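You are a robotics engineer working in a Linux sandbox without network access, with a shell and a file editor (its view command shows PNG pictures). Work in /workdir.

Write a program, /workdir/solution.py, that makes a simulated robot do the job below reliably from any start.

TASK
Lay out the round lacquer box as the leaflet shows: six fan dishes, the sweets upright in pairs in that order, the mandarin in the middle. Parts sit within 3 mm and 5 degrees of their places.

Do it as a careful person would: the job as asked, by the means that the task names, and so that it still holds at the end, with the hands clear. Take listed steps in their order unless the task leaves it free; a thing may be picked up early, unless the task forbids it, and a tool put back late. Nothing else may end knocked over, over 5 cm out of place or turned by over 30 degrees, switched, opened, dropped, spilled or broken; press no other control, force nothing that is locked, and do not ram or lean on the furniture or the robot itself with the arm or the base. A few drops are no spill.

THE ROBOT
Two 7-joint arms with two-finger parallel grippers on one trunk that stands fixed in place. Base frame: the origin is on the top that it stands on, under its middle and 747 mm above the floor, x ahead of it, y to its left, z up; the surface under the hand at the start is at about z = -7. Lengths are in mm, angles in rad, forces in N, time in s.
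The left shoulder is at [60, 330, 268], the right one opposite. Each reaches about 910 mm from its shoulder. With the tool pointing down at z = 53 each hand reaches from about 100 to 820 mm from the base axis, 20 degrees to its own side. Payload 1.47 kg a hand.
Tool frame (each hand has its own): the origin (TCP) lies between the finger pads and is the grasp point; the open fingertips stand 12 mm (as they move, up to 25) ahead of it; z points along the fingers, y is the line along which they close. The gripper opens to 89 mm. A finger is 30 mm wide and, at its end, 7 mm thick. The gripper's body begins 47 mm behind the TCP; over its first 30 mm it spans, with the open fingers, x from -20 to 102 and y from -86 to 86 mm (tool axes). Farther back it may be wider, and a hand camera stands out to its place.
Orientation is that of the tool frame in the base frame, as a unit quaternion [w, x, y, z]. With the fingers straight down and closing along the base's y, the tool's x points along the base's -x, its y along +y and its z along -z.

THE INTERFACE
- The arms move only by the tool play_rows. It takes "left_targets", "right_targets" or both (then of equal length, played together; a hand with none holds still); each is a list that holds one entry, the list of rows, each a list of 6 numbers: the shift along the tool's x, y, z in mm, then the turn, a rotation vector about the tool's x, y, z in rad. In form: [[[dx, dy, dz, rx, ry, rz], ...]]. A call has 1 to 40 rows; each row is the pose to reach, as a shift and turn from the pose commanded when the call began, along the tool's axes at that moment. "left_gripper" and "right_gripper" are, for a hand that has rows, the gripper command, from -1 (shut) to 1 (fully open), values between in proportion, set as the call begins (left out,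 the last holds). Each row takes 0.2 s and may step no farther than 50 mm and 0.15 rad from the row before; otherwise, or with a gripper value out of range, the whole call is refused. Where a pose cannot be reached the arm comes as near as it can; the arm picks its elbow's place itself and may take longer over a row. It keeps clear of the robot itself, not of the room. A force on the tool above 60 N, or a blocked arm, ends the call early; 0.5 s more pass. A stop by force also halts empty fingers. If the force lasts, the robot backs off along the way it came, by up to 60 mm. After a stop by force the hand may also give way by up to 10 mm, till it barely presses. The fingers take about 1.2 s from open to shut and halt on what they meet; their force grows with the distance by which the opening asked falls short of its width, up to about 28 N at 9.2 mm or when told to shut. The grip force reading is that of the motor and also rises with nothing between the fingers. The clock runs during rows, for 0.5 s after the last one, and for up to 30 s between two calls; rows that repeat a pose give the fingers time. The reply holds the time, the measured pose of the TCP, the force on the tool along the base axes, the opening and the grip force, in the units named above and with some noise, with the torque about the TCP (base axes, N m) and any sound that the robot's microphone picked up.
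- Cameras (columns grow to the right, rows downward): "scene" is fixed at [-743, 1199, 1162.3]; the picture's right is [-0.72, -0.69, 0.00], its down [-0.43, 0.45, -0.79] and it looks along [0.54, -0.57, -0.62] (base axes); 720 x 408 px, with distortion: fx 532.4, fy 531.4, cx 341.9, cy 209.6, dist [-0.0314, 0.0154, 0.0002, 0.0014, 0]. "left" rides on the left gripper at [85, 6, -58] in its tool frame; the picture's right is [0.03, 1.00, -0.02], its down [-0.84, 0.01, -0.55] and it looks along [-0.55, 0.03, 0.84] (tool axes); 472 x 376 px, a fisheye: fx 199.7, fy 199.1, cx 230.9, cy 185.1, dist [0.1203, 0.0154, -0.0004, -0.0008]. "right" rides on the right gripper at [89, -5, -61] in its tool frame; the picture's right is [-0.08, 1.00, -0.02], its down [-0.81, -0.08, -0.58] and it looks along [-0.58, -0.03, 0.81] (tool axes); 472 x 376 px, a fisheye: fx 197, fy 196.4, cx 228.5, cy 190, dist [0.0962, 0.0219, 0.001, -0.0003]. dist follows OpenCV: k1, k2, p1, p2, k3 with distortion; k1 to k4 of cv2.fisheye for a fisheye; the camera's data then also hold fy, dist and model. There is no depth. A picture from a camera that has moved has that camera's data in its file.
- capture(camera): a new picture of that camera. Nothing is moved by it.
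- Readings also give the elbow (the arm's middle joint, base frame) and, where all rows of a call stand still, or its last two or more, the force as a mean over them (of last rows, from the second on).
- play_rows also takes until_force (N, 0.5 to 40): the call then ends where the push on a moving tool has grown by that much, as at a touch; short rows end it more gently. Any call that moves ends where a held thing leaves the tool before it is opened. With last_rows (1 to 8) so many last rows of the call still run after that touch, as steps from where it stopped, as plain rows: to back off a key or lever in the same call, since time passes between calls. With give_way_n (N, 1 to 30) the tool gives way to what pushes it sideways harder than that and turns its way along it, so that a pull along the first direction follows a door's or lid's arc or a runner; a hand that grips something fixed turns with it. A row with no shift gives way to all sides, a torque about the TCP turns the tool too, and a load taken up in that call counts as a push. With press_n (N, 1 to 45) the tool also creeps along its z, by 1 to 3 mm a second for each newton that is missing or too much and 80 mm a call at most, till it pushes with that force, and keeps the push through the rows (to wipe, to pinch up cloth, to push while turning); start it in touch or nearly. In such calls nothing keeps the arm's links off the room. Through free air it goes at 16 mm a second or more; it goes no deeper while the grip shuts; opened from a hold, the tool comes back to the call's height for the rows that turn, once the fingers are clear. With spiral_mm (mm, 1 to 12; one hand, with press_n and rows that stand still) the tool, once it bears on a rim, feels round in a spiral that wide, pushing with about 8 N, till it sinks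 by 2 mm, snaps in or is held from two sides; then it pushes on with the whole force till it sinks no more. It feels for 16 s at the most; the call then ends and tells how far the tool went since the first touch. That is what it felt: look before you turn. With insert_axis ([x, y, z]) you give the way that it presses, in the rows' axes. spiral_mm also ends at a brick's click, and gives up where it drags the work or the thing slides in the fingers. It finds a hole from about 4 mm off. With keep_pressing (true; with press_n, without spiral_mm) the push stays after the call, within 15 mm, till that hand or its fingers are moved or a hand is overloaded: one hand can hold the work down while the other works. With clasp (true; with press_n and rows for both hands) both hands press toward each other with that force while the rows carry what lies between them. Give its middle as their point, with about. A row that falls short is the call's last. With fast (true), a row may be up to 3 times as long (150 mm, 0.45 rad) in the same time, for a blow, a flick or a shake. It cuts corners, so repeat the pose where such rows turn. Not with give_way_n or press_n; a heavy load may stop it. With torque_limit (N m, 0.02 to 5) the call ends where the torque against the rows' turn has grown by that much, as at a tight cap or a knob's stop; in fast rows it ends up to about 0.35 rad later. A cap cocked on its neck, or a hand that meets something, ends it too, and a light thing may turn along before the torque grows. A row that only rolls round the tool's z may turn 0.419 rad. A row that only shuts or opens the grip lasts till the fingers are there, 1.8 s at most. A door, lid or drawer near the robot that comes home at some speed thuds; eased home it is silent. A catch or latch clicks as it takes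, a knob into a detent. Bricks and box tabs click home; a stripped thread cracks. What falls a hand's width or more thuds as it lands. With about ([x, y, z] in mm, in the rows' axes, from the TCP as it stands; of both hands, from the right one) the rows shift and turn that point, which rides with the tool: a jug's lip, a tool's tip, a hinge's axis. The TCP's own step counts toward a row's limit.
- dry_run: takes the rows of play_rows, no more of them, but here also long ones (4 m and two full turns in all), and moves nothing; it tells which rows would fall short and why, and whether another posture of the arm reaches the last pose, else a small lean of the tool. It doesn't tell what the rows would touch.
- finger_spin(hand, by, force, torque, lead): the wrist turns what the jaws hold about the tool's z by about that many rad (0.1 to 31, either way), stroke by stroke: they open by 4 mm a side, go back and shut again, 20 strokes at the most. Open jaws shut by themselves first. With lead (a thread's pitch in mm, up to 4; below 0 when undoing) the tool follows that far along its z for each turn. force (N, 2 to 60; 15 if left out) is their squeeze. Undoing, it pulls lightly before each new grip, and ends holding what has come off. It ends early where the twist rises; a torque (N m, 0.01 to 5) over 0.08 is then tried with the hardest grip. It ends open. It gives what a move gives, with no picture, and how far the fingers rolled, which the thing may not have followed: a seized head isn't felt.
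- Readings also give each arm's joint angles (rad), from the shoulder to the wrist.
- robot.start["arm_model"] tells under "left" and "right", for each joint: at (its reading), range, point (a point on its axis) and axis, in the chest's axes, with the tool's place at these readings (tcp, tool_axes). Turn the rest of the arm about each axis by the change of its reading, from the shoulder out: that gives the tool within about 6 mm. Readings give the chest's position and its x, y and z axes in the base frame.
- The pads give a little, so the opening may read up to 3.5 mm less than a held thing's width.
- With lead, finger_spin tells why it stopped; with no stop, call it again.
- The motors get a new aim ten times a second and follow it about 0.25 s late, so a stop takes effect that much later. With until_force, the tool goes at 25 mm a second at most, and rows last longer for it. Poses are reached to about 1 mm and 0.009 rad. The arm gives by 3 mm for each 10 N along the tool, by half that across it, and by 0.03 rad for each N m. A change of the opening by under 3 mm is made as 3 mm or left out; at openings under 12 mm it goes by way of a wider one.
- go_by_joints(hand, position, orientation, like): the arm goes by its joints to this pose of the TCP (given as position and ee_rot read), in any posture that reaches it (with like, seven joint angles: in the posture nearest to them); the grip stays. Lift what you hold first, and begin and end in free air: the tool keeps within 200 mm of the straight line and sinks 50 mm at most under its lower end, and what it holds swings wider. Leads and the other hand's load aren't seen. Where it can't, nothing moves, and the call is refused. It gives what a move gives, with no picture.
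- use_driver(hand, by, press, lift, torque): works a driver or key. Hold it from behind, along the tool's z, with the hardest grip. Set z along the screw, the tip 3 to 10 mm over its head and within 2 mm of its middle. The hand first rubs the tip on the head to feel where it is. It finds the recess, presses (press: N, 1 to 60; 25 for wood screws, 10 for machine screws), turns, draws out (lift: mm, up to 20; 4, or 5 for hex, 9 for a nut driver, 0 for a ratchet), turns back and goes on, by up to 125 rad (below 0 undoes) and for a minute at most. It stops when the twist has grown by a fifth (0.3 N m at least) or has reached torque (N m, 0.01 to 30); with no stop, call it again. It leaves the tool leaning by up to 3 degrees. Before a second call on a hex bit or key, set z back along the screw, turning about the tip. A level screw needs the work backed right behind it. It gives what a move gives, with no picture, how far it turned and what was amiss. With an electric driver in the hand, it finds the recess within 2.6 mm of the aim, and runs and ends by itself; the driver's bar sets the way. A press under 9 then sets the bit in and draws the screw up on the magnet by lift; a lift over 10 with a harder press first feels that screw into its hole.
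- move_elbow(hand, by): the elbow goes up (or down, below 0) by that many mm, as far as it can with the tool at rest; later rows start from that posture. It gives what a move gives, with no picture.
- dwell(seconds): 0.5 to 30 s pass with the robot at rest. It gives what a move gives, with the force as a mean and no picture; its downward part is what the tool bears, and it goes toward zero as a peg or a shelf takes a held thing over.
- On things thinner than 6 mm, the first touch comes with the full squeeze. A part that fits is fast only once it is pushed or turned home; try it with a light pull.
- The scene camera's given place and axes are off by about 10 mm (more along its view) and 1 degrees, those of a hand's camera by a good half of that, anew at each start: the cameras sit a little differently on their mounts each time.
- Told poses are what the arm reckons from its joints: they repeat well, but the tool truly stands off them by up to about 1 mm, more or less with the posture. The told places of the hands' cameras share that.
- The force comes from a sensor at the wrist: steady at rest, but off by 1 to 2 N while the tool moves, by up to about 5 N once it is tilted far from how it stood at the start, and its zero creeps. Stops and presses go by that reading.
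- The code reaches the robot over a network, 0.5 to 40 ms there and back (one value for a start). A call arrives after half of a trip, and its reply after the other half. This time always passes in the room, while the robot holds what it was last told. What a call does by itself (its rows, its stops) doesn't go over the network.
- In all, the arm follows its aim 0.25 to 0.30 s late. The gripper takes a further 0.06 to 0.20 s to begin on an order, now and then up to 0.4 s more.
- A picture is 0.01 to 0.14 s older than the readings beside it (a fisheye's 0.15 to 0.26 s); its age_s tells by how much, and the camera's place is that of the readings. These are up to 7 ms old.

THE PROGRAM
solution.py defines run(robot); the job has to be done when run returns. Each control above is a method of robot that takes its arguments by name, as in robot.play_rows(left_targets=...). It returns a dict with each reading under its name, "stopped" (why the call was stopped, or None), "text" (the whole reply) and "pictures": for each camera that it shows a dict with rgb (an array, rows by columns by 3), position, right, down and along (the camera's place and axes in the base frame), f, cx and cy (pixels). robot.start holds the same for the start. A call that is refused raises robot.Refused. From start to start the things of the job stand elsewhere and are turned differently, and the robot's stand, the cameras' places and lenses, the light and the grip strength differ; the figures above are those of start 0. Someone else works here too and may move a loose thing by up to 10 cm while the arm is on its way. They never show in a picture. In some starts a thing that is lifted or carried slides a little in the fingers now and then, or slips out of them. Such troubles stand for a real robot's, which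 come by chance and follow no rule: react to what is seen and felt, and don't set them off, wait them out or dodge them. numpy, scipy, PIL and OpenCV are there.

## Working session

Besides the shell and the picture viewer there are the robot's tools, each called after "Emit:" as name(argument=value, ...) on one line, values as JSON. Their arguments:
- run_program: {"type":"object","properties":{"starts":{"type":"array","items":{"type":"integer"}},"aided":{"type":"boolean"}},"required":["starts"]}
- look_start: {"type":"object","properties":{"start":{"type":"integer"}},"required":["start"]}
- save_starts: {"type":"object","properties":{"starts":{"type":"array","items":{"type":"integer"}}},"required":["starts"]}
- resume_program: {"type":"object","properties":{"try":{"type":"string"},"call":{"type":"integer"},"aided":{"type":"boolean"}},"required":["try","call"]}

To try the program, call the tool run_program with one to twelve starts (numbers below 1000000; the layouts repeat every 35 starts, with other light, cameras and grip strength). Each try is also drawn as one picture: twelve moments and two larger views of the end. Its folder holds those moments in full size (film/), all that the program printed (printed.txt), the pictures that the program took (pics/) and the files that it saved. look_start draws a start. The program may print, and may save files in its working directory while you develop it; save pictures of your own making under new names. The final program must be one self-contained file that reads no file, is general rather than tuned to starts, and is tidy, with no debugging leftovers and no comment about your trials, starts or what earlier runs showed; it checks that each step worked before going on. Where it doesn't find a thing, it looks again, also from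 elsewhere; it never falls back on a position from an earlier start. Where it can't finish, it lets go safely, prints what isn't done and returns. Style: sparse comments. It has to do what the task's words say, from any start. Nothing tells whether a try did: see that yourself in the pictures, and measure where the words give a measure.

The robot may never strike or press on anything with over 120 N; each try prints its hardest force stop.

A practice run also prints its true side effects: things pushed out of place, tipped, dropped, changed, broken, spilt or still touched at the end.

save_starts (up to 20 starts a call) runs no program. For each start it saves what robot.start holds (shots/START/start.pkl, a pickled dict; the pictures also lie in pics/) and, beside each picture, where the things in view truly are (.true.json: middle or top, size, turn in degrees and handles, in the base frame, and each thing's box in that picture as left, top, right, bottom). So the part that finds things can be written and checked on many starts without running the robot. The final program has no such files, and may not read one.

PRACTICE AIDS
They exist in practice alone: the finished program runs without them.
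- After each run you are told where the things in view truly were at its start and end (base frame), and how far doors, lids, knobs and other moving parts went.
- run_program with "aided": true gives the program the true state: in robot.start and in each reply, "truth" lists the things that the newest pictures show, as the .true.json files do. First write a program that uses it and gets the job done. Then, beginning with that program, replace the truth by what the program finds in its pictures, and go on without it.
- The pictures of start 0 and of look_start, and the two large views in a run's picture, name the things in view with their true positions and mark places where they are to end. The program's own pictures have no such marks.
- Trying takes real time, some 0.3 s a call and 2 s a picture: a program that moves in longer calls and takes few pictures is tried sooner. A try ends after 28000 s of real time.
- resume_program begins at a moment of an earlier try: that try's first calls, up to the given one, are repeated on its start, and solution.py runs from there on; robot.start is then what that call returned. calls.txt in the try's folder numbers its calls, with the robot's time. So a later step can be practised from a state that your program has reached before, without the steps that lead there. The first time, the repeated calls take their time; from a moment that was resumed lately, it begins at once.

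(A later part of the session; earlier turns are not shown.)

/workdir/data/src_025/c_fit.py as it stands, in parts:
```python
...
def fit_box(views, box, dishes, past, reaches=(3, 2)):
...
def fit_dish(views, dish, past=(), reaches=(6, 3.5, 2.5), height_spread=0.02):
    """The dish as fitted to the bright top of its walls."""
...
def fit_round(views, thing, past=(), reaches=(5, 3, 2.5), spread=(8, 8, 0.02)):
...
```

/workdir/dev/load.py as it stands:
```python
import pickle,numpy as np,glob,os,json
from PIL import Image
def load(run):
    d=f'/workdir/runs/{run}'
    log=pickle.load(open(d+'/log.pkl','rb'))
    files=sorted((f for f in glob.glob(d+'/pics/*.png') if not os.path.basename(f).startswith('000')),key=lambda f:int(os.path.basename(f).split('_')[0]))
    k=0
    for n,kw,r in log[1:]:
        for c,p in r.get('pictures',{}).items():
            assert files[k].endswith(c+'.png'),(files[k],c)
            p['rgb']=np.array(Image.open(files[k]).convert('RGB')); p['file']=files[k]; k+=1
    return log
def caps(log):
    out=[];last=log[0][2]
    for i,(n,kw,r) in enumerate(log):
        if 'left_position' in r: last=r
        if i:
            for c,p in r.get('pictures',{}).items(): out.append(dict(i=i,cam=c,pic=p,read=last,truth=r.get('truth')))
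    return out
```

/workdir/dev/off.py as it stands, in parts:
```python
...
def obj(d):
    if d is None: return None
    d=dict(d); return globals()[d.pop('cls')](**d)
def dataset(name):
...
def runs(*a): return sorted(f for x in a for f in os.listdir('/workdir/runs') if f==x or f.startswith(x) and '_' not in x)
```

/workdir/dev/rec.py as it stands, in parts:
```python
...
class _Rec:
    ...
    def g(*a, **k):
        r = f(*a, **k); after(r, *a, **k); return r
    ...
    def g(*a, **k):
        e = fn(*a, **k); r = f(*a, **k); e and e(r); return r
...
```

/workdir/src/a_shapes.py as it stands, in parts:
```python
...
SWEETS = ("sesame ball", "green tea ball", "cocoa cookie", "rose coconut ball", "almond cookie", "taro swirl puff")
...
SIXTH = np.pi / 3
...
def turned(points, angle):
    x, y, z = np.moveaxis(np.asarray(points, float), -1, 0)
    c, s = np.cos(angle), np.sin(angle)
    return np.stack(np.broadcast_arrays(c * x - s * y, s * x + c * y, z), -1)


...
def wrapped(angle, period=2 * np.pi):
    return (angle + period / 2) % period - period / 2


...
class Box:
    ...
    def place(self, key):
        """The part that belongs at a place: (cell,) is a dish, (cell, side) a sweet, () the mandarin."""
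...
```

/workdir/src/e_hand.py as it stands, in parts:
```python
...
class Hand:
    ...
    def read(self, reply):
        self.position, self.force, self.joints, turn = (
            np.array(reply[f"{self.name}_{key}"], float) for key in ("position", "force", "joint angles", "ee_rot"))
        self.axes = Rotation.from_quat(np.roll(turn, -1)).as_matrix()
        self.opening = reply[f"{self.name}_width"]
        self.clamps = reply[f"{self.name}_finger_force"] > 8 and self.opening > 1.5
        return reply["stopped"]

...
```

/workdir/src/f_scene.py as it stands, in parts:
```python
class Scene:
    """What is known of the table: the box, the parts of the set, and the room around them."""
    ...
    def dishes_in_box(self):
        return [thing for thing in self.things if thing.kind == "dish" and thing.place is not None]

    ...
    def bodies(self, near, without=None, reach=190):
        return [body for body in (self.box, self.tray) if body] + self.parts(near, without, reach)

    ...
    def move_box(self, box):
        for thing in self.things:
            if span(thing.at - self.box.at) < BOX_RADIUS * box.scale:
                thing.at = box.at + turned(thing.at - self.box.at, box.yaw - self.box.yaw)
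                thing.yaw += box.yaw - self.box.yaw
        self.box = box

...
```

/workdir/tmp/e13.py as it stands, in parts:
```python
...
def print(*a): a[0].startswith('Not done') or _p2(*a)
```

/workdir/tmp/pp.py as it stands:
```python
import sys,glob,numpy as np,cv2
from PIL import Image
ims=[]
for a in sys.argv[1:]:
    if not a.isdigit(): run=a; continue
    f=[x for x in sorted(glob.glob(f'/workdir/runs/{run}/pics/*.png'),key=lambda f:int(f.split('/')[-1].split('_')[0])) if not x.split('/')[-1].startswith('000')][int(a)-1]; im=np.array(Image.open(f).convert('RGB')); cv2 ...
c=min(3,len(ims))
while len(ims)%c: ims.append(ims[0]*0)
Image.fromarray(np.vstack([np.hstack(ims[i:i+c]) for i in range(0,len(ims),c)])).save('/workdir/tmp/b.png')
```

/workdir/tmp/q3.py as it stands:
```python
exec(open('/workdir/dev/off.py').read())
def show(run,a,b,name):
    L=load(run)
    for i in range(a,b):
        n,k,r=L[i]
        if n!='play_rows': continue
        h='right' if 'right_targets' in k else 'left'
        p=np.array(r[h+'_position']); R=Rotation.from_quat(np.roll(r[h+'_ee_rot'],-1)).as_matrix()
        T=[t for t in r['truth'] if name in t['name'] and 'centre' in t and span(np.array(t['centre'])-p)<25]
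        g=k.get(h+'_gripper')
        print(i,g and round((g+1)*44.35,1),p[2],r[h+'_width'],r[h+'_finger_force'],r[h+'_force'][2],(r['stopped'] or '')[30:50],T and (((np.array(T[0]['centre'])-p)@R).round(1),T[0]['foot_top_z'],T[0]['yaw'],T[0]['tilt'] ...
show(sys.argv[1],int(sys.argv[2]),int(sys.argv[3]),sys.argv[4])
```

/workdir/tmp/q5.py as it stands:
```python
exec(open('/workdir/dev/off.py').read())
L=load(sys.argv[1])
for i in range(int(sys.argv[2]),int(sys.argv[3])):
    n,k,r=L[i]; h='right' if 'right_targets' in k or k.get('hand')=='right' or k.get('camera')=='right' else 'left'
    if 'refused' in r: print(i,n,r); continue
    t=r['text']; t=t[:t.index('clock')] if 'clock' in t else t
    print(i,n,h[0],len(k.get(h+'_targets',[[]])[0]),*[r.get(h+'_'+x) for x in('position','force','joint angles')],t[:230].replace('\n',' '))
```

Emit:
run_program(starts=[0,1,7], aided=true)

```text
start 0: the program ran to its end; ended at 502 s after 321 calls; force stops 0; side effects: sweet green broken; sweet green broken; picture: runs/033_start0/film.png
truly, at the start (base frame, mm): round lacquer box middle [345.0, 169.0, 4.0], turned -86.0 degrees; fan dish middle [201.0, 371.0, 5.0], turned 47.0 degrees; fan dish middle [167.0, 509.0, 5.0], turned -104.0 degrees; fan dish middle [321.0, 399.0, 5.0], turned -73.0 degrees; fan dish middle [307.0, 550.0, 5.0], turned -100.0 degrees; fan dish middle [436.0, 427.0, 5.0], turned -96.0 degrees; fan dish middle [550.0, 570.0, 5.0], turned -18.0 degrees; sesame ball middle [300.0, -17.0, 12.0], turned -140.0 degrees; green tea ball middle [146.0, -31.0, 12.0], turned 80.0 degrees; green tea ball middle [192.0, -21.0, 12.0], turned -65.0 degrees; cocoa cookie middle [132.0, -139.0, 7.0], turned -103.0 degrees; cocoa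 cookie middle [251.0, -41.0, 7.0], turned 94.0 degrees; rose coconut ball middle [293.0, -165.0, 12.0], turned 4.0 degrees; rose coconut ball middle [325.0, -93.0, 12.0], turned -21.0 degrees; almond cookie middle [244.0, -151.0, 7.0], turned -132.0 degrees; almond cookie middle [220.0, -108.0, 7.0], turned -129.0 degrees
truly, at the end (base frame, mm): round lacquer box middle [345.0, 169.0, 4.0], turned -86.0 degrees; fan dish middle [201.0, 371.0, 5.0], turned 47.0 degrees; fan dish middle [167.0, 509.0, 5.0], turned -104.0 degrees; fan dish middle [321.0, 399.0, 5.0], turned -73.0 degrees; fan dish middle [307.0, 550.0, 5.0], turned -100.0 degrees; fan dish middle [436.0, 427.0, 5.0], turned -96.0 degrees; fan dish middle [550.0, 570.0, 5.0], turned -18.0 degrees; sesame ball middle [300.0, -17.0, 12.0], turned -139.0 degrees; sesame ball middle [110.0, -96.0, 12.0], turned 158.0 degrees; green tea ball middle [146.0, -31.0, 12.0], turned 80.0 degrees; green tea ball middle [193.0, -21.0, 12.0], turned -66.0 degrees; cocoa cookie middle [133.0, -139.0, 7.0], turned -104.0 degrees; cocoa cookie middle [251.0, -40.0, 7.0], turned 94.0 degrees; rose coconut ball middle [294.0, -165.0, 12.0], turned 5.0 degrees; rose coconut ball middle [326.0, -93.0, 12.0], turned -20.0 degrees; almond cookie middle [244.0, -151.0, 7.0], turned -131.0 degrees
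sesame ball 7: 5.6/2.1 5.6/2.7 5.6/1.8 5.6/2.2 | 5.6/2.6 5.6/2.6 5.6/1.7 5.6/2.3
green tea ball 12: 9.7/6.2 9.7/5.6 9.7/5.4 9.7/5.4 | 9.7/6.0 10.2/5.0 10.2/5.4 10.2/4.7 10.2/5.4
cocoa cookie 3: stopped in row 6 (left hand): the held thing left the tool; the commanded pose is now the measured one | stopped in row 6 (left hand): the held thing left the tool; the commanded pose is now the measured one
rose coconut ball 3.7: 3.0/0.8 0.1/1.3 3.3/1.5 3.3/0.6 3.3/0.9 3.3/0.3 | 3.0/1.0 -0.8/1.3 3.6/0.5 3.6/0.8 3.6/0.4 3.6/0.8
almond cookie 4.5: 4.2/1.5 4.2/0.6 4.2/0.7 4.2/1.0 | stopped in row 6 (right hand): the held thing left the tool; the commanded pose is now the measured one
taro swirl puff 5.5: 4.4/1.1 4.4/1.6 4.4/1.7 4.4/1.5 | 5.0/2.0 5.0/2.0 5.0/2.2 5.0/1.5

calls 322 pics 43 real 373 s, robot 358 s

start 1: the simulator could not run this start; take another

start 7: the program ran to its end; ended at 514 s after 331 calls; force stops 0; side effects: sweet taro broken; sweet taro broken; picture: runs/033_start7/film.png
truly, at the start (base frame, mm): round lacquer box middle [361.0, -30.0, 0.0], turned 180.0 degrees; fan dish middle [154.0, 73.0, 2.0], turned 96.0 degrees; fan dish middle [106.0, 196.0, 2.0], turned -59.0 degrees; fan dish middle [288.0, 186.0, 2.0], turned -99.0 degrees; fan dish middle [588.0, 322.0, 2.0], turned 132.0 degrees; fan dish middle [425.0, 223.0, 2.0], turned -77.0 degrees; fan dish middle [459.0, 418.0, 2.0], turned -169.0 degrees; sesame ball middle [199.0, -307.0, 8.0], turned 123.0 degrees; sesame ball middle [438.0, -291.0, 8.0], turned -102.0 degrees; green tea ball middle [242.0, -346.0, 8.0], turned 19.0 degrees; green tea ball middle [259.0, -301.0, 8.0], turned -134.0 degrees; cocoa cookie middle [295.0, -364.0, 3.0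], turned 118.0 degrees; cocoa cookie middle [405.0, -327.0, 3.0], turned -121.0 degrees; rose coconut ball middle [255.0, -242.0, 8.0], turned 160.0 degrees; rose coconut ball middle [215.0, -216.0, 8.0], turned -38.0 degrees; almond cookie middle [366.0, -228.0, 3.0], turned 18.0 degrees
truly, at the end (base frame, mm): round lacquer box middle [361.0, -30.0, 0.0], turned 180.0 degrees; fan dish middle [154.0, 73.0, 2.0], turned 96.0 degrees; fan dish middle [288.0, 186.0, 2.0], turned -99.0 degrees; fan dish middle [588.0, 322.0, 2.0], turned 132.0 degrees; fan dish middle [425.0, 223.0, 2.0], turned -77.0 degrees; fan dish middle [459.0, 418.0, 2.0], turned -169.0 degrees; sesame ball middle [199.0, -308.0, 8.0], turned 123.0 degrees; sesame ball middle [438.0, -291.0, 8.0], turned -103.0 degrees; green tea ball middle [242.0, -346.0, 8.0], turned 19.0 degrees; green tea ball middle [259.0, -301.0, 8.0], turned -135.0 degrees; cocoa cookie middle [295.0, -363.0, 3.0], turned 118.0 degrees; cocoa cookie middle [405.0, -327.0, 3.0], turned -121.0 degrees; rose coconut ball middle [255.0, -241.0, 8.0], turned 160.0 degrees; rose coconut ball middle [215.0, -217.0, 8.0], turned -38.0 degrees; almond cookie middle [366.0, -229.0, 3.0], turned 17.0 degrees; almond cookie middle [424.0, -226.0, 3.0], turned 55.0 degrees
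sesame ball 3: 2.3/1.2 2.3/1.5 2.3/0.7 2.3/1.6 | 2.3/0.3 2.3/0.7 2.3/1.3 2.3/0.6
green tea ball 3.7: 3.2/1.3 3.2/1.5 3.2/1.4 2.6/2.2 | 3.2/2.3 3.2/1.8 3.2/1.4 3.2/2.1
cocoa cookie 4.5: 3.5/1.6 3.5/2.1 3.8/1.4 3.5/2.1 | 3.8/1.9 3.8/1.8 3.8/1.9 3.8/2.5
rose coconut ball 5.5: 3.9/2.5 3.9/3.2 3.9/2.3 3.9/2.5 | 4.6/3.6 4.6/3.5 4.6/3.3 4.6/3.2
almond cookie 7: 5.8/3.3 5.4/3.5 5.8/2.9 5.8/3.3 | 5.4/3.3 5.4/3.2 5.4/2.8 5.4/3.3
taro swirl puff 12: 8.8/6.1 8.8/6.4 9.1/6.3 9.1/6.4 | 9.1/7.5 9.5/6.8 9.5/6.4 9.5/7.0

calls 332 pics 46 real 373 s, robot 359 s
```

```bash
cd /workdir && grep -n "STOP" runs/033_start0/notes.txt | cut -c1-60; for n in $(grep "STOP" runs/033_start0/notes.txt | cut -d/ -f1); do python tmp/q3.py 033_start0 $((n-5)) $((n+3)) cookie | cut -c1-140; echo; done; python - <<'E'
import pickle
L=pickle.load(open('/workdir/runs/033_start0/log.pkl','rb'))
s=set()
for n,k,r in L:
    t=r.get('text',''); t=t[:t.index('clock')] if 'clock' in t else ''
    if t.strip(): s.add(t[:260].split('hand)')[-1])
print(*s,sep='\n')
E
```

```text
59:182/p31  STOP stopped in row 6 (left hand): the held thin
68:197/p32  STOP stopped in row 6 (left hand): the held thin
106:274/p39  STOP stopped in row 6 (right hand): the held th
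177 None 66.0 47.6 0.1 0.0  (array([-8.2,  1.3, 59. ]), [-2.0, 16.0], -103.0, 0)
178 None 31.7 47.3 0.0 0.2  (array([-7.6,  1. , 24.7]), [-2.0, 16.0], -103.0, 0)
179 30.8 31.9 30.7 0.7 0.7  (array([-8. , -0.4, 24.9]), [-2.0, 16.0], -104.0, 0)
180 None 31.9 30.7 0.6 0.9  (array([-8. , -0.4, 24.9]), [-2.0, 16.0], -104.0, 0)
181 None 51.1 30.7 1.1 -0.1  (array([-7.7, -0.1, 25.1]), [17.0, 35.0], -104.0, 0)
182 None 31.3 30.7 0.9 0.9 the held thing left  (array([-7.6, -0.3, 24.3]), [-2.0, 16.0], -104.0, 0)
183 None 32.5 30.7 1.1 0.0  (array([-7.7, -0.1, 25.5]), [-2.0, 16.0], -104.0, 0)
184 34.9 32.5 34.8 0.1 0.2  (array([-7.7, -0.1, 25.5]), [-2.0, 16.0], -104.0, 0)

192 None 66.7 47.6 0.1 0.1  (array([ 8.9,  0.6, 59.7]), [-2.0, 16.0], 94.0, 0)
193 None 32.2 47.6 0.0 0.1  (array([ 8.1,  0.6, 25.2]), [-2.0, 16.0], 94.0, 0)
194 30.8 32.3 31.3 0.8 0.6  (array([ 8.1,  0.7, 25.3]), [-2.0, 16.0], 94.0, 0)
195 None 32.3 31.3 0.4 0.7  (array([ 8.1,  0.7, 25.3]), [-2.0, 16.0], 94.0, 0)
196 None 52.0 30.7 0.8 -0.2  (array([ 8.1,  0.1, 26. ]), [17.0, 35.0], 94.0, 0)
197 None 32.4 30.7 0.2 0.0 the held thing left  (array([ 8.1, -0.2, 25.4]), [-2.0, 16.0], 94.0, 0)
198 None 32.3 31.3 1.1 0.1  (array([ 8.2, -0.1, 25.3]), [-2.0, 16.0], 94.0, 0)
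199 34.9 32.2 34.8 0.0 0.1  (array([ 8.2, -0.1, 25.2]), [-2.0, 16.0], 94.0, 0)

269 45.6 66.9 45.2 0.1 -0.3  []
270 None 32.2 45.2 0.0 -0.2  []
271 29.3 32.5 29.6 0.5 0.3  []
272 None 32.5 29.6 0.8 0.5  []
273 None 52.4 29.6 0.5 -0.3  []
274 None 32.0 29.9 1.6 1.5  the held thing left []
275 None 32.0 29.6 0.2 -0.1  []
276 34.9 31.9 34.8 0.1 -0.1  []
```

```bash
cd /workdir && python tmp/k5.py 024 025 032; echo; W=120 ./nt 032_start24 1040 1170 | grep -E "box|TURN|sesam|cocoa|MISS"
```

```text
024_start0 ds%[ 0.1 -0.2] max true 2.4 common(x,y,tang,rad) [ 0.  -0.2 -0.5  0.9] resid 0.74
024_start1 ds%[-0.2 -0.2] max true 1.8 common(x,y,tang,rad) [-0.1  0.5 -1.   0.5] resid 0.58
024_start4 ds%[ 0.3 -0.1] max true 1.9 common(x,y,tang,rad) [ 0.3 -0.1 -0.7  0.5] resid 0.33
024_start7 ds%[-0.2 -0.2] max true 1.9 common(x,y,tang,rad) [-0.4  0.3  0.2  0.9] resid 0.54
025_start1 ds%[ 0.4 -0. ] max true 2.5 common(x,y,tang,rad) [ 0.   0.3 -0.3  0.5] resid 0.38
025_start10 ds%[-0.2  1.1] max true 2.6 common(x,y,tang,rad) [ 0.3 -0.6 -0.   0.3] resid 0.43
025_start13 ds%[0.1 0.1] max true 2.4 common(x,y,tang,rad) [-0.4 -0.1 -0.2  0.1] resid 0.50
025_start15 ds%[0.1 0.2] max true 2.3 common(x,y,tang,rad) [0.2 0.1 0.6 0.4] resid 0.48
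025_start24 ds%[-0.4 -0.1]
025_start29 ds%[ 0.4 -0.3]
025_start3 ds%[-0.2 -0.3] max true 3.5 common(x,y,tang,rad) [-0.2 -0.2  0.6  0.7] resid 0.57
025_start30 ds%[39.3 -0.3 -0.4] max true 2.1 common(x,y,tang,rad) [-0.3 -0.5 -0.6  0.5] resid 0.48
025_start33 ds%[-0.2  0.1] max true 2.0 common(x,y,tang,rad) [-0.3  0.   0.5  0.4] resid 0.48
025_start5 ds%[0.1 0.2] max true 2.4 common(x,y,tang,rad) [0.2 0.5 0.5 0.2] resid 0.59
032_start11 ds%[-0.  -0.1] max true 2.7 common(x,y,tang,rad) [1.3 0.  0.1 0. ] resid 0.96
032_start15 ds%[-0.   0.3] max true 2.7 common(x,y,tang,rad) [ 0.1 -0.1 -2.1  0.4] resid 0.51
032_start23 ds%[-0.1  0.1] max true 2.2 common(x,y,tang,rad) [-2.3 -0.6 -1.7 -0.4] resid 1.93
032_start24 ds%[-0.5 -0.2] max true 3.9 common(x,y,tang,rad) [-0.4  0.4 -1.8  0.3] resid 0.45
032_start29 ds%[0.4 0.6] max true 2.1 common(x,y,tang,rad) [-0.5  0.4  0.3  0.3] resid 0.66
032_start30 ds%[20.6 -0.2 -0.3] max true 2.2 common(x,y,tang,rad) [ 0.5  0.5 -1.1  0.4] resid 0.68
true mean [-0.4  0.1] sd [0.8 1.2] est-true sd [0.7 1.3]
sesam true [-0.1  0.3] est [0.3 0.3]; green true [-0.1  0.1] est [ 0.2 -0.4]; cocoa true [-0.8 -0.3] est [-0.5 -0.3]; rose  true [-0.4  0.2] est [ 0.3 -0.7]; almon true [-0.7  0.1] est [-0.1 -0.2]; 
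1040/p146 box True 0.93 E[0.2 -0.2 -0.8] 0.3deg
1040/p146 track sesam True 0.86 1.49 0.51 E[0.4 -0.2 -0.2]
1040/p146 MISS taro (5, 1) True [-1.7 0.6] 
1049/p147 box True 0.94 E[0.4 -0.5 -0.7] 0.3deg
1049/p147 track sesam True 0.88 1.51 0.54 E[0.6 -0.7 -0.1]
1049/p147 MISS taro (5, 1) True [0.1 -0.6] 
1050/p147 TURN -2.10 dish right 2.00 [294.2 -294.3 41.3 5.5 0.] (0,) [278.4 -429.8 41.3 4. 0.] [0. 1.1 -34.3] 72.83
1054/p148 box True 0.96 E[1. -0.2 -0.7] 0.3deg
1054/p148 track sesam True 1.00 1.56 0.54 E[1.5 -1. -0.]
1054/p148 track sesam True 0.89 1.64 0.57 E[-0.5 0. -0.]
1054/p148 MISS dish (0,) True [0.2 0.5] E[0.7 -0.1 -0.9] 0.2deg
1066/p149 box True 0.81 E[-0. -0.7 -0.9] 0.4deg
1078/p151 box True 0.93 E[0.6 -0.8 -0.3] 0.4deg
1078/p151 box True 0.94 E[0.6 -0.8 -0.3] 0.4deg
1079/p151 TURN -0.30 dish right 2.00 [281.1 -429.1 41.7 4. 0.] (0,) [258.6 -436.4 41.7 3.8 0.] [0. 1.1 -34.3] 72.83
1083/p152 box True 0.93 E[0.3 -1. -1.] 0.3deg
1083/p152 track sesam True 0.90 1.27 0.59 E[-0.4 -1.1 -0.4]
1083/p152 track sesam True 0.85 1.31 0.59 E[0.6 -0.8 -0.4]
1083/p152 MISS dish (0,) True [0.2 -0.1] E[0.4 -0.1 -1.3] -0.4deg
1090/p153 box True 0.74 E[0.1 -0. -1.1] 1.2deg
1102/p155 box True 0.92 E[0.7 -0.8 -0.7] 1.2deg
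1102/p155 box True 0.93 E[0.7 -0.8 -0.6] 1.2deg
1114/p157 box True 0.92 E[0.4 -0.5 -0.3] 1.3deg
1124/p158 box True 1.00 E[0.7 -0.5 -0.7] 1.2deg
1124/p158 MISS manda () True [1.7 -0.5] 
1129/p159 box True 0.99 E[0.7 -0.8 -0.4] 1.2deg
1129/p159 MISS manda () True [1.8 -0.4] 
1136/p160 box True 0.93 E[0.7 -0.6 -0.6] 1.3deg
1146/p161 box True 1.00 E[0.8 -0.7 -0.6] 1.2deg
1146/p161 MISS manda () True [1.1 0.5] 
1154/p163 box True 0.89 E[0.7 -0.4 -0.] 1.2deg
1154/p163 track sesam True 0.99 0.91 0.44 E[0.5 -2.2 0.6]
1154/p163 track sesam True 0.97 0.78 0.45 E[1.5 -1.1 0.6]
1154/p163 track cocoa True 0.99 1.22 0.86 E[0.6 -0. 0.6]
1154/p163 track cocoa True 1.00 1.23 0.84 E[-0. -0. 0.6]
1157/p164 box True 0.94 E[0.7 -0.4 -0.7] 1.1deg
1157/p164 track sesam True 0.83 1.86 0.60 E[1.6 -0.1 -0.1]
1157/p164 track sesam True 0.94 1.70 0.59 E[0.1 -0.8 -0.1]
1157/p164 MISS sesam (0, -1) True [-0. 1.9] E[0.1 -0.8 -0.1]
1160/p165 box True 0.95 E[0.4 -0.2 -0.8] 1.2deg
1160/p165 track sesam True 0.93 1.40 0.60 E[-0.4 -0.7 -0.2]
1160/p165 track sesam True 0.79 1.65 0.57 E[0.4 -0.1 -0.2]
1160/p165 MISS sesam (0, 1) True [0.7 0.9] E[0.4 -0.1 -0.2]
1163/p166 box True 0.96 E[0.9 -0.8 -0.6] 1.2deg
1163/p166 track cocoa True 1.00 1.27 1.06 E[0. -0.8 0.1]
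1163/p166 track cocoa True 0.96 1.39 0.96 E[0.4 -0.5 0.1]
1163/p166 MISS cocoa (2, 1) True [0.4 2.1] E[0.4 -0.5 0.1]
```

```bash
cd /workdir && cat > tmp/h1.py <<'E'
exec(open('/workdir/dev/off.py').read())
# history of box yaw error, and of tangential offsets of dishes
for name in runs(*sys.argv[1:]):
    D=pickle.load(open(f'/workdir/runs/{name}/data.pkl','rb')); o=[]; last=None; acc=[]
    for e in D['box']:
        if not e['ok'] or not e['true']: continue
        b=obj(e['now']); nd=sum(t['kind']=='dish' and t['place'] is not None for t in e['things']); ns=sum(t['kind']!='dish' and t['place'] is not None for t in e['things'])
        key=(round(np.degrees(e['true'][1])),nd,ns//3)
        if key!=last and acc: o.append(f"{'|' if key[0]!=last[0] else ''}".join([f'{last[1]}{"+"+str(3*last[2]) if last[2] else ""}:{np.mean(acc):.1f}',''])); acc=[]
        last=key; acc.append(np.degrees(wrapped(b.yaw-e['true'][1],SIXTH)))
    print(name[4:],*o,f'{np.mean(acc):.1f}')
E
python tmp/h1.py 024 025 032
```

```text
Traceback (most recent call last):
  File "/workdir/tmp/h1.py", line 4, in <module>
    D=pickle.load(open(f'/workdir/runs/{name}/data.pkl','rb')); o=[]; last=None; acc=[]
                  ~~~~^^^^^^^^^^^^^^^^^^^^^^^^^^^^^^^^^^^^^^^
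FileNotFoundError: [Errno 2] No such file or directory: '/workdir/runs/024_start0/data.pkl'
```

```bash
cd /workdir && ls runs/024_start0 runs/025_start1 | tr '\n' ' '; for r in runs/025* runs/032*; do [ -f $r/data.pkl ] && cp $r/data.pkl data/$(basename $r).pkl; done; sed -i "s#f'/workdir/runs/{name}/data.pkl'#f'/workdir/data/{name}.pkl'#" tmp/h1.py; python tmp/h1.py 024 025 032
```

```text
runs/024_start0: calls.txt film film.png log.pkl notes.txt pics printed.txt solution.py  runs/025_start1: calls.txt data.pkl film film.png log.pkl notes.txt pics printed.txt solution.py start0 0:0.7 1:0.5 2:0.3 3:0.3 4:0.5 5:0.3 6:0.4 6+3:0.4 6+6:0.4 6+9:0.4 0.3
start1 0:0.4 1:0.6 2:0.8 3:0.9 4:1.0 5:0.6 6:0.6 6+3:0.7 6+6:0.7 0.6
start4 0:0.8 1:1.0 2:1.0 3:1.0 4:0.9 5:1.0 6:1.0 6+3:0.9 6+6:0.8 6+9:0.7 0.8
start7 0:-0.3 1:-0.2 2:-0.5 3:-0.4 4:-0.3| 5:-0.3 6:-0.0 6+3:0.0 6+6:-0.0 6+9:-0.1 -0.0
start1 0:0.1 1:0.2 2:0.2 3:0.3 4:0.5 5:0.3 6:0.3 6+3:0.4 6+6:0.5 6+9:0.4 0.4
start10 0:0.9 1:0.4 2:0.2 3:0.4 4:0.0 5:0.1 6:-0.1 6+3:-0.1 6:0.0 6+3:0.2 6+6:0.2 6+9:0.2 0.2
start13 0:0.6 1:0.5 2:0.5 3:1.0| 4:-0.1 5:-0.2 6:-0.1 6+3:-0.1 6+6:-0.1 6+9:-0.2 -0.2
start15 0:-0.6 1:-0.1| 2:0.9 3:0.6 4:0.5 5:0.6| 5:-0.4 6:-0.2 6+3:-0.2 6+6:-0.2 6+9:-0.2 -0.2
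start24 0:0.1 1:0.4 2:0.6 3:0.1 4:0.1 0.1
start29 0:0.4 1:0.5 2:0.5 3:0.7 4:0.8 0.7
start3 0:-0.1 1:-0.4 2:-0.4 3:-0.4 4:-0.1 5:-0.2 6:-0.2 6+3:-0.3 6+6:-0.3 6+9:-0.4 -0.4
start30 0:0.8 1:0.7 2:0.7 3:0.5 4:0.6 5:0.6 6:0.7 6+3:0.6 6+6:0.5 0.6
start33 0:0.2 1:0.1 2:0.1 3:-0.2 4:-0.2 5:-0.1 6:-0.1 6+3:0.0 6+6:0.0 6+9:0.0 0.1
start5 0:0.3 1:0.1 2:0.1 3:-0.2 4:-0.1 5:-0.2 6:-0.0 6+3:-0.1 6+6:-0.1 6+3:-0.1 6+6:-0.1 6+9:-0.4 -0.2
start11 0:-0.0 1:-0.3 2:-0.1 3:0.1 4:0.1| 4:0.1 5:0.0 6:0.0 6+3:-0.2| 6+3:0.2 6+6:0.0 6+9:0.1 6+12:0.1| 1.2
start15 0:-0.0 1:0.1 2:0.2 3:0.2| 3:0.3 4:0.8 5:0.7| 5:0.1 6:0.1| 6:0.1 6+3:0.1 6+6:0.2| 6+6:0.5 6+9:0.6| 6+9:0.8 6+12:0.9| 6+12:1.4| 1.7
start23 0:0.2 1:0.4 2:0.4 3:0.1 4:0.7 5:0.6| 5:-0.1 6:-0.1 6+3:-0.1 6+6:-0.1| 6+6:4.0 6.5
start24 0:0.4 1:0.1 2:0.1 3:0.1 4:-0.1| 4:-0.0 5:0.1 6:-0.0| 6:0.4 6+3:0.3| 6+3:0.7 6+6:0.8| 6+6:0.5 6+9:0.3| 6+9:0.3 6+12:0.3| 6+12:0.4| 1.2
start29 0:0.8 1:1.0 2:1.1 3:1.2 4:1.2 5:1.3 6:1.4 6+3:1.3 6+6:1.1 6+9:1.0| 6+9:0.6 6+12:0.7| 0.1
start30 0:0.4 1:1.0 2:0.7 3:1.0| 3:0.6 4:0.5 5:0.6| 5:0.7 6:0.3| 6:1.0 6+3:1.0 6+6:1.0| 6+6:1.1 6+9:1.2| 6+9:1.0 6+12:1.1| 6+12:1.5| 1.1
```

```bash
cd /workdir && cat > tmp/h2.py <<'E'
exec(open('/workdir/dev/off.py').read())
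for name in runs(*sys.argv[1:]):
    D=pickle.load(open(f'/workdir/data/{name}.pkl','rb')); o=name[4:]
    for h in('right','left'):
        b=[np.degrees(wrapped(e['now']['yaw']-e['true'][1],SIXTH)) for e in D['box'] if e['ok'] and e['true'] and D['views'][e['v'][0]]['hand']==h and sum(t['kind']=='dish' and t['place'] is not None for t in e['things'])<4]
        d={}
        for e in D['track']:
            if e['ok'] and e['true'] and e['now']['kind']=='dish' and D['views'][e['v'][0]]['hand']==h: d.setdefault((e['id'],round(e['true'][1],3)),[]).append(np.degrees(wrapped(e['now']['yaw']-e['true'][1])))
        d=[np.mean(x) for x in d.values()]; d=[x for x in d if abs(x)<3]
        m=re.findall(f'mount {h}.* (\\S+)deg',open(f'/workdir/runs/{name}/notes.txt').read())
        o+=f' | {h[0]} cal {m[-1]}'+(f' box {np.mean(b):.2f}' if b else '')+(f' dish {np.mean(d):.2f}±{np.std(d)/len(d)**.5:.2f}({len(d)})' if d else '')
    print(o)
E
python tmp/h2.py 024 025 032
```

```text
start0 | r cal 0.2 dish 0.07±0.12(6) | l cal 0.2 box 0.41 dish 0.08±0.09(19)
start1 | r cal 0.3 dish 0.17±0.08(6) | l cal 0.4 box 0.70 dish 0.63±0.09(13)
start4 | r cal 0.6 dish 0.09±0.09(7) | l cal 0.7 box 0.96 dish 0.33±0.08(20)
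start7 | r cal 0.1 dish 0.39±0.05(12) | l cal -0.2 box -0.37 dish -0.02±0.08(17)
start1 | r cal -0.1 dish 0.19±0.10(7) | l cal 0.0 box 0.19 dish 0.43±0.10(11)
start10 | r cal 0.3 dish -0.15±0.10(6) | l cal 0.4 box 0.43 dish 0.01±0.10(14)
start13 | r cal 0.3 box 0.54 dish 0.05±0.09(10) | l cal 0.5 box 1.44 dish 0.16±0.11(4)
start15 | r cal -0.1 box 0.32 dish 0.17±0.08(14) | l cal -0.1 dish 0.17±0.22(4)
start24 | r cal -0.1 box -0.02 dish -0.25±0.08(13) | l cal 0.4 box 0.57 dish 0.25±0.07(8)
start29 | r cal 0.6 box 0.55 dish 0.16±0.14(11) | l cal 0.7
start3 | r cal -0.5 box -0.21 dish 0.12±0.09(9) | l cal -0.5 box -0.39 dish 0.10±0.10(10)
start30 | r cal 0.4 box 0.68 dish 0.35±0.08(16) | l cal 0.1 dish -0.20±0.22(2)
start33 | r cal 0.2 dish 0.34±0.14(8) | l cal 0.1 box 0.04 dish 0.20±0.07(10)
start5 | r cal 0.1 box 0.05 dish 0.27±0.06(11) | l cal -0.3 dish -0.35±0.13(4)
start11 | r cal -0.1 box -0.09 dish 0.23±0.05(27) | l cal -0.3
start15 | r cal -0.1 box 0.21 dish 0.23±0.05(35) | l cal -0.5
start23 | r cal 0.6 box 0.39 dish 0.39±0.07(14) | l cal 0.7 box -0.27 dish 0.49±0.12(6)
start24 | r cal 0.1 box 0.25 dish 0.03±0.04(29) | l cal 0.1 box -0.14 dish 0.06±0.06(12)
start29 | r cal 0.9 box 1.06 dish 0.66±0.07(26) | l cal 1.1
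start30 | r cal 0.5 box 0.76 dish 0.37±0.05(33) | l cal 0.2
```

```bash
cd /workdir && cat > tmp/h3.py <<'E'
exec(open('/workdir/dev/off.py').read())
np.set_printoptions(precision=1,floatmode='fixed')
for name in runs(*sys.argv[1:]):
    D=dataset(name); N=open(f'/workdir/runs/{name}/notes.txt').read(); turns={int(m[0]):(m[1],int(m[2])) for m in re.findall(r'/p(\d+) TURN (\S+).*\((\d),\)',N)}
    print(name)
    for e in D.box:
        if len(e.v)<2 or not e.ok or not any(e.n-p==3 for p in turns): continue
        t=turns.pop(e.n-3); S=Scene(); S.box=e.was; S.things=e.things; S.move_box(e.now); B=S.box; ds=sorted(S.dishes_in_box(),key=lambda d:d.place)
        b0,sh=fit_box(e.v,B,[d for d in ds if d.place[0]!=t[1]],S.things)
        S.move_box(b0); out=[]
        for d in ds:
            f,_=fit_dish(e.v,d,S.bodies(d.at,d,130),(3,2)); g=b0.place(d.place); out.append(('*' if d.place[0]==t[1] else '')+f'{d.place[0]}:{turned(d.at-g.at,-g.yaw)[1]:.1f}>{turned(f.at-g.at,-g.yaw)[1]:.1f}')
        sw=[]
        for s in sorted([s for s in S.things if s.kind in SWEETS and s.place],key=lambda s:s.place):
            f,_=fit_round(e.v,s,S.bodies(s.at,s,130)); g=b0.place(s.place); sw.append(turned(f.at-g.at,-g.yaw)[1])
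        print(' ',t[0],*out,np.array(sw))
E
python tmp/h3.py 032_start24 032_start15 032_start30 032_start11
```

```text
032_start11
  2.09 0:-0.1>0.0 1:0.6>0.2 2:-0.5>-0.6 3:0.2>-0.1 *4:0.0>0.7 5:-0.1>0.3 [ 0.9 -0.6  1.0 -0.9 -0.7]
  2.10 0:-0.1>-0.9 1:0.6>1.0 2:0.1>1.0 *3:-0.7>-0.8 4:0.9>-0.3 5:-0.2>-0.6 [ -4.9  -1.6  -2.9  -5.5  -4.0 -10.2  -2.6  -9.6   2.1  -3.8  -6.8  -5.9]
032_start15
  -2.09 0:0.6>0.8 1:-0.0>0.2 *2:0.3>-1.1 []
  -2.09 *0:0.5>0.1 1:0.6>0.4 2:0.3>0.1 3:-0.1>0.5 4:0.4>0.1 5:0.8>0.8 [-1.7 -0.7]
  -2.09 0:0.3>0.4 1:-0.3>-0.2 *2:-0.1>-0.9 3:0.6>0.4 4:0.4>0.2 5:0.8>0.6 [-1.4  0.1 -0.6 -0.2 -1.6 -2.3]
  -2.09 0:0.3>0.2 1:-0.3>-0.0 2:-0.9>-0.7 3:-0.1>-0.2 *4:-0.8>-0.4 5:0.6>0.4 [-1.0  0.3  0.8  0.8 -1.2 -1.9 -1.1 -1.9 -0.7  0.5]
  -2.10 *0:-0.3>-1.0 1:-0.3>-0.5 2:-0.9>-0.6 3:-0.1>-0.4 4:-0.6>-0.4 5:-0.8>-0.7 [-1.9 -0.8  0.5  0.5 -1.2 -2.2  0.1 -0.9 -0.2  0.7 -0.7 -1.0]
  -0.26 0:-0.3>-0.7 *1:-0.6>-0.7 2:-0.9>-0.7 3:-0.1>-0.4 4:-0.6>-0.3 5:-0.8>-0.4 [-2.1 -0.6 -0.4 -0.3 -1.2 -2.1  0.5 -0.8 -0.2  0.9 -0.5 -0.4]
032_start24
  -2.09 0:-0.2>0.1 1:0.2>0.5 *2:-0.0>-0.1 3:-0.0>-0.8 []
  -2.09 0:-0.2>0.2 1:0.2>0.6 2:-0.0>0.1 3:-0.0>-0.4 *4:-0.4>-0.0 5:-0.3>-0.7 []
  -2.09 *0:0.5>0.5 1:0.5>0.1 2:-0.0>0.1 3:-0.0>-0.2 4:-0.4>0.1 5:-0.8>-0.7 [ 0.4  0.0 -0.1]
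  -2.09 0:0.5>0.3 1:0.1>0.0 *2:-0.0>-0.3 3:-0.4>-0.6 4:-0.4>-0.0 5:-0.8>-0.6 [ 2.0  0.5 -0.7 -0.7 -2.1  1.4  0.1]
  -2.09 0:0.5>0.4 1:0.1>0.2 2:-0.0>0.1 3:0.0>-0.1 *4:-0.4>-0.1 5:-0.1>-0.6 [ 3.0  2.0  0.1 -0.4 -1.8  1.3  0.3 -0.2 -1.9 -0.5  0.3]
  -2.10 *0:0.5>-0.4 1:0.1>-0.1 2:-0.0>-0.0 3:0.0>0.1 4:-0.4>-0.0 5:-0.6>-0.9 [ 2.0  1.0  0.1 -0.1 -1.0  1.8  0.9  0.4 -0.4  0.3 -0.6 -1.3]
  -0.30 *0:-0.1>-0.3 1:0.1>-0.1 2:-0.0>0.0 3:0.0>0.1 4:-0.4>0.0 5:-0.6>-0.9 [ 1.3  0.8  0.3  0.2 -0.9  1.9  1.1  0.5 -0.6  0.2 -0.6 -1.2]
032_start30
  -1.83 0:0.5>0.7 1:0.3>0.7 *2:0.2>-0.4 []
  -2.09 *0:0.6>0.0 1:0.7>0.5 2:0.2>0.5 3:-0.3>0.4 4:-0.5>-0.9 5:-0.4>-0.5 [-1.7 -0.6]
  -2.09 0:0.1>0.1 1:0.3>0.1 *2:-0.3>-0.6 3:0.2>0.2 4:-0.5>-0.6 5:-0.4>0.1 [-1.2 -0.4  0.8 -0.5 -1.3 -0.7]
  -2.09 0:0.1>0.1 1:0.3>0.1 2:-0.7>-0.3 3:0.2>0.1 *4:-1.2>-1.7 5:-0.1>0.0 [-0.5 -0.0  0.7 -0.1 -1.1 -0.5 -0.8  0.1 -2.7 -1.0]
  -2.10 *0:0.1>-1.0 1:0.3>-0.1 2:-0.7>-0.4 3:0.2>0.0 4:-1.6>-1.5 5:-0.4>-0.3 [-2.0 -1.4  1.3 -0.2 -0.8 -0.6 -0.8 -0.1 -1.9 -0.2 -0.5 -0.1]
  -0.48 0:0.1>-0.5 1:0.3>0.2 *2:-0.4>-1.2 3:0.2>-0.2 4:-1.6>-1.2 5:-0.4>-0.1 [-2.0 -0.7  0.6 -0.2 -1.5 -1.2 -0.3  0.0 -1.7 -0.1 -0.3  0.2]
```

```bash
cd /workdir && f() { W=160 ./nt $1 $2 $3 | grep -v "box True"; echo; }; f 032_start30 135 147; f 032_start15 255 273; python tmp/q3.py 032_start15 269 273 dish | cut -c1-140; f 032_start11 220 231;  python tmp/q3.py 032_start11 227 231 dish | cut -c1-140; f 032_start11 255 272; f 032_start29 215 241; python tmp/q3.py 032_start29 220 228 dish | cut -c1-140
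```

```text
138/p33 track dish True 1.00 E[0.8 -0.9 0.5] 0.7deg
138/p33 MISS dish (2,) True [-0.1 0.1] E[0.8 -0.9 0.5] 0.7deg
139/p33 PLAN dish right 0.42 [442.7 -180.1 34.2 1.2 0.] (1,) [303.4 -475.2 41.8 1.5 0.] [0. -1. -34.2] 69.46
143/p34 track dish True 1.00 E[-0.5 -1. 0.9] 0.3deg
146/p34 lower 4.31 [-0.1 -0.2 0.8] stop4
146/p34 PRINT Trying again: the fingers met something beside the dish

255/p48 grip 64.55 65.20 0.10
260/p49 track dish True 1.00 E[-0.1 -0.5 -0.5] 0.0deg
260/p49 MISS dish (4,) True [0.2 0.3] E[-0.1 -0.5 -0.5] 0.0deg
263/p49 straighten [0.5 -0.6 -0. 2.4 -0. 1.1 0.]
264/p49 PLAN dish right 0.60 [218.6 1.9 34.2 0.5 0.] (3,) [326.9 -408.1 41. 1.7 0.] [0. -1. -34.2] 70.55
268/p50 track dish True 1.00 E[0.2 -0.3 0.8] -0.2deg
270/p50 lower -0.12 [-0.2 -0.3 -0.1] None
272/p50 grip 46.55 47.20 0.00
272/p50 PRINT Trying again: the dish is not squarely in the fingers

269 None 61.4 71.3 0.0 -0.3  []
270 None 26.9 71.3 0.1 -0.1  []
271 46.6 26.8 47.2 0.1 -0.2  []
272 None 26.8 47.2 0.0 -0.2  []
222/p40 PLAN dish right 0.54 [469.3 -25.4 34.4 1. 0.] (5,) [358.4 -408.2 42.6 1.1 0.] [0. -1.1 -34.4] 77.44
226/p41 track dish True 1.00 E[0.2 -0.5 0.] 0.5deg
228/p41 lower 0.35 [0. 0. -0.3] None
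230/p41 grip 53.44 53.60 0.10
230/p41 PRINT Trying again: the dish is not squarely in the fingers

227 None 61.5 77.6 0.0 -0.4  []
228 None 25.8 77.6 0.0 -0.3  []
229 53.4 25.7 53.6 0.0 -0.3  []
230 None 25.7 53.6 0.1 -0.3  []
257/p45 held (array([0.1, -0. , -1.1]), 0)
258/p45 lower 0.52 [-0.1 0.4 -0.8] None
260/p45 lower 2.92 [-0.2 0.6 0.2] stop4
262/p45 grip 71.44 71.60 0.10
267/p46 track dish True 1.00 E[0.2 -0.1 0.] 0.2deg
267/p46 MISS dish (5,) True [0.5 -0.1] E[0.2 -0.1 0.] 0.2deg
268/p46 PLAN dish right 0.88 [86.5 97.8 34.4 1.6 0.] (4,) [278.6 -436.8 42.4 3.4 0.] [0. 1.1 -34.4] 77.44
271/p46 STOP the arm fell short [0.1 0.8 -0.6]
271/p46 STOP the arm fell short [0.1 0.8 -0.6]
271/p46 PRINT Trying again: the arm fell short

215/p44 lower 2.39 [-0.7 -0.1 0.1] stop3
217/p44 grip 66.78 66.70 0.10
222/p45 track dish True 0.99 E[0.2 0.5 -0.2] 0.4deg
222/p45 MISS dish (5,) True [0.1 0.2] E[0.2 0.5 -0.2] 0.4deg
223/p45 PLAN dish right 7.71 [169.2 -380.8 38.5 3.2 -0.5] None [325. -307.4 38.5 3.1 -0.5] [17. -35.4 -38.5] 18.84
229/p46 track dish True 1.00 E[0.9 -1.9 0.5] 0.7deg
233/p46 lower 0.36 [-0.7 -0.4 -0.4] None
235/p46 grip -5.16 2.80 23.30
238/p46 held (array([-4.8, 0.8, -39.7]), 32)
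240/p46 lower 12.90 [-1.3 -0.2 -0.1] stop3
240/p46 PRINT Trying again: the dish does not go into its place

221 None 87.5 66.7 0.1 -0.5  []
225 None 87.2 66.7 0.0 -0.2  []
226 None 87.6 66.7 0.1 -0.3  []
227 None 87.2 66.7 0.0 -0.4  []
```

```bash
cd /workdir && f() { W=160 ./nt $1 $2 $3 | grep -v "box True"; echo; }; python tmp/q3.py 032_start30 143 148 dish | cut -c1-140;  f 032_start30 147 175; python tmp/q5.py 032_start11 268 273 | cut -c1-300; sed -i 's/-p)<25\]/-p)<float(os.environ.get("R",25))]/' tmp/q3.py; R=60 python tmp/q3.py 032_start29 232 247 dish | cut -c1-140; f 032_start29 241 320 | grep -v "track\|lower"; python tmp/pp.py 032_start29 46 47 49 50 032_start30 34 35
```

```text
144 None 60.4 69.2 0.0 -0.2  []
145 None 29.4 69.2 0.1 0.4 : the force on the t []
146 None 29.4 69.5 0.3 0.8  the force on the to []
147 None 80.9 69.2 0.1 -0.1  []
154/p36 detect dish (array([443.1, -179.9, -0.]), 150) unseen ['d1.16E[-0.2 -0.6 0.9] 0.4deg', 'd1.04E[1.1 0.3 0.9] 0.2deg', 'd1.00E[-1.5 1.6 0.9] 1.7deg', 'd1.
156/p36 straighten [0.5 -0.6 -0. 2.4 -0. 1.1 0.]
157/p36 PLAN dish right 0.39 [387.4 -201.5 34.2 4.4 0.] (1,) [303.4 -475.2 41.8 4.7 0.] [0. 1. -34.2] 69.46
161/p37 track dish True 1.00 E[-0. -0.3 0.9] 0.0deg
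163/p37 lower 0.21 [-0.1 -0.1 -0.1] None
165/p37 grip 45.46 56.20 26.80
169/p38 held (array([0.1, 0.7, -0.7]), 0)
170/p38 lower 0.11 [-0.1 -0.3 -0.3] None
172/p38 lower 2.01 [-0.1 0.3 0.3] stop3
174/p38 grip 63.46 63.50 0.00

268 dry_run r 18 None None None every row is in reach
269 dry_run r 9 None None None every row is in reach
270 play_rows r 13 [369.4, -111.2, 77.7] [0.0, 0.7, -0.5] [-0.223, -0.197, 0.932, 2.794, 0.023, 0.204, 0.501] 
271 play_rows r 15 [64.0, 125.4, 77.2] [0.1, 0.8, -0.6] [1.834, 0.281, -0.169, 2.15, -0.29, 0.878, 2.26] 
272 play_rows r 4 [64.8, 124.6, 80.3] [0.0, 0.8, -0.5] [2.189, 0.311, -0.541, 2.157, -0.143, 0.862, 2.149] 
232 None 67.3 18.9 0.0 -0.4  (array([  8.4, -35.7,  66.1]), [-6.0, 15.0], -83.0, 0)
233 None 33.4 18.4 0.1 -0.4  (array([ -6.5, -35.2,  35.6]), [-6.0, 15.0], -83.0, 0)
234 0.0 33.3 2.8 23.6 -0.5  (array([ -7. , -33.9,  35.8]), [-6.0, 15.0], -82.0, 0)
235 None 33.3 2.8 23.3 -0.4  (array([ -7. , -33.9,  35.8]), [-6.0, 15.0], -82.0, 0)
236 None 77.6 3.2 24.5 -4.7  (array([  2.6, -33.1,  42.5]), [3.0, 74.0], -86.0, 30)
237 None 78.5 2.8 23.8 -0.9  (array([  4.4, -34. ,  44.1]), [0.0, 74.0], -64.0, 32)
238 None 78.5 2.8 24.1 -0.8  (array([  4.5, -33.2,  44.1]), [0.0, 74.0], -64.0, 32)
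239 None 63.0 2.8 24.5 -0.8  the force on the to (array([  4. , -33.4,  43.7]), [-14.0, 59.0], -64.0, 32)
240 None 62.2 2.8 24.2 -0.1  the force on the to (array([  3.3, -33.8,  43.2]), [-14.0, 58.0], -64.0, 32)
241 None 79.1 2.8 24.2 -0.8  (array([  4.1, -34.3,  43.6]), [2.0, 75.0], -64.0, 31)
242 None 79.2 2.8 23.7 -0.5  (array([  4.4, -33.5,  43.6]), [2.0, 75.0], -86.0, 32)
243 None 61.8 2.8 23.3 0.2 : the force on the t (array([  3.3, -34.5,  42.7]), [-14.0, 58.0], -86.0, 31)
244 None 61.4 2.8 23.5 0.7  the force on the to (array([  3. , -34.5,  42.4]), [-14.0, 57.0], -86.0, 31)
245 11.8 61.4 12.0 0.0 -0.2  (array([ 17.4, -29.9,  55.4]), [-6.0, 15.0], -85.0, 0)
246 None 61.4 12.0 0.0 0.0  (array([ 17.3, -30. ,  55.4]), [-6.0, 15.0], -85.0, 0)
246/p46 grip 11.84 12.00 0.00
256/p48 detect dish (array([166.7, -340.5, -0.]), 150) unseen ['d1.16E[-0.2 -0.9 0.5] 0.5deg']
258/p48 dry [168.9 -310.9 125. 5.2 -0.5] left hand would fall short: row 17, 18, 19, 20 (row 17: the arm would meet the other arm; short by 35.0 mm and 0.052 ra
259/p48 PLAN dish right 7.67 [176.4 -388.9 38.5 3.2 -0.5] None [281. -251.2 38.5 2.3 -0.5] [17. -35.4 -38.5] 18.84
269/p49 grip -5.16 2.80 24.00
271/p49 held (array([-1.5, 0.2, -24.]), 20)
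275/p49 PRINT Trying again: the dish does not go into its place
282/p49 grip 11.84 12.00 0.10
292/p51 detect dish (array([177.3, -350.6, -0.]), 150) unseen ['d1.14E[-0.5 -0.9 0.5] 0.4deg']
293/p51 PLAN dish right 7.08 [175. -390.1 38.5 3.1 -0.5] None [316.5 -234.2 38.5 3.3 -0.5] [17. -35.4 -38.5] 18.84
306/p52 grip -5.16 2.80 24.20
308/p52 held (array([1.1, -0. , -1.4]), 1)
313/p52 grip 12.84 12.90 0.10
319/p53 PLAN dish right 1.30 [283.9 -214.9 36.9 5.3 0.2] (4,) [253.6 -407.2 44.2 1.1 0.2] [-3.4 1.1 -36.9] 72.78
```

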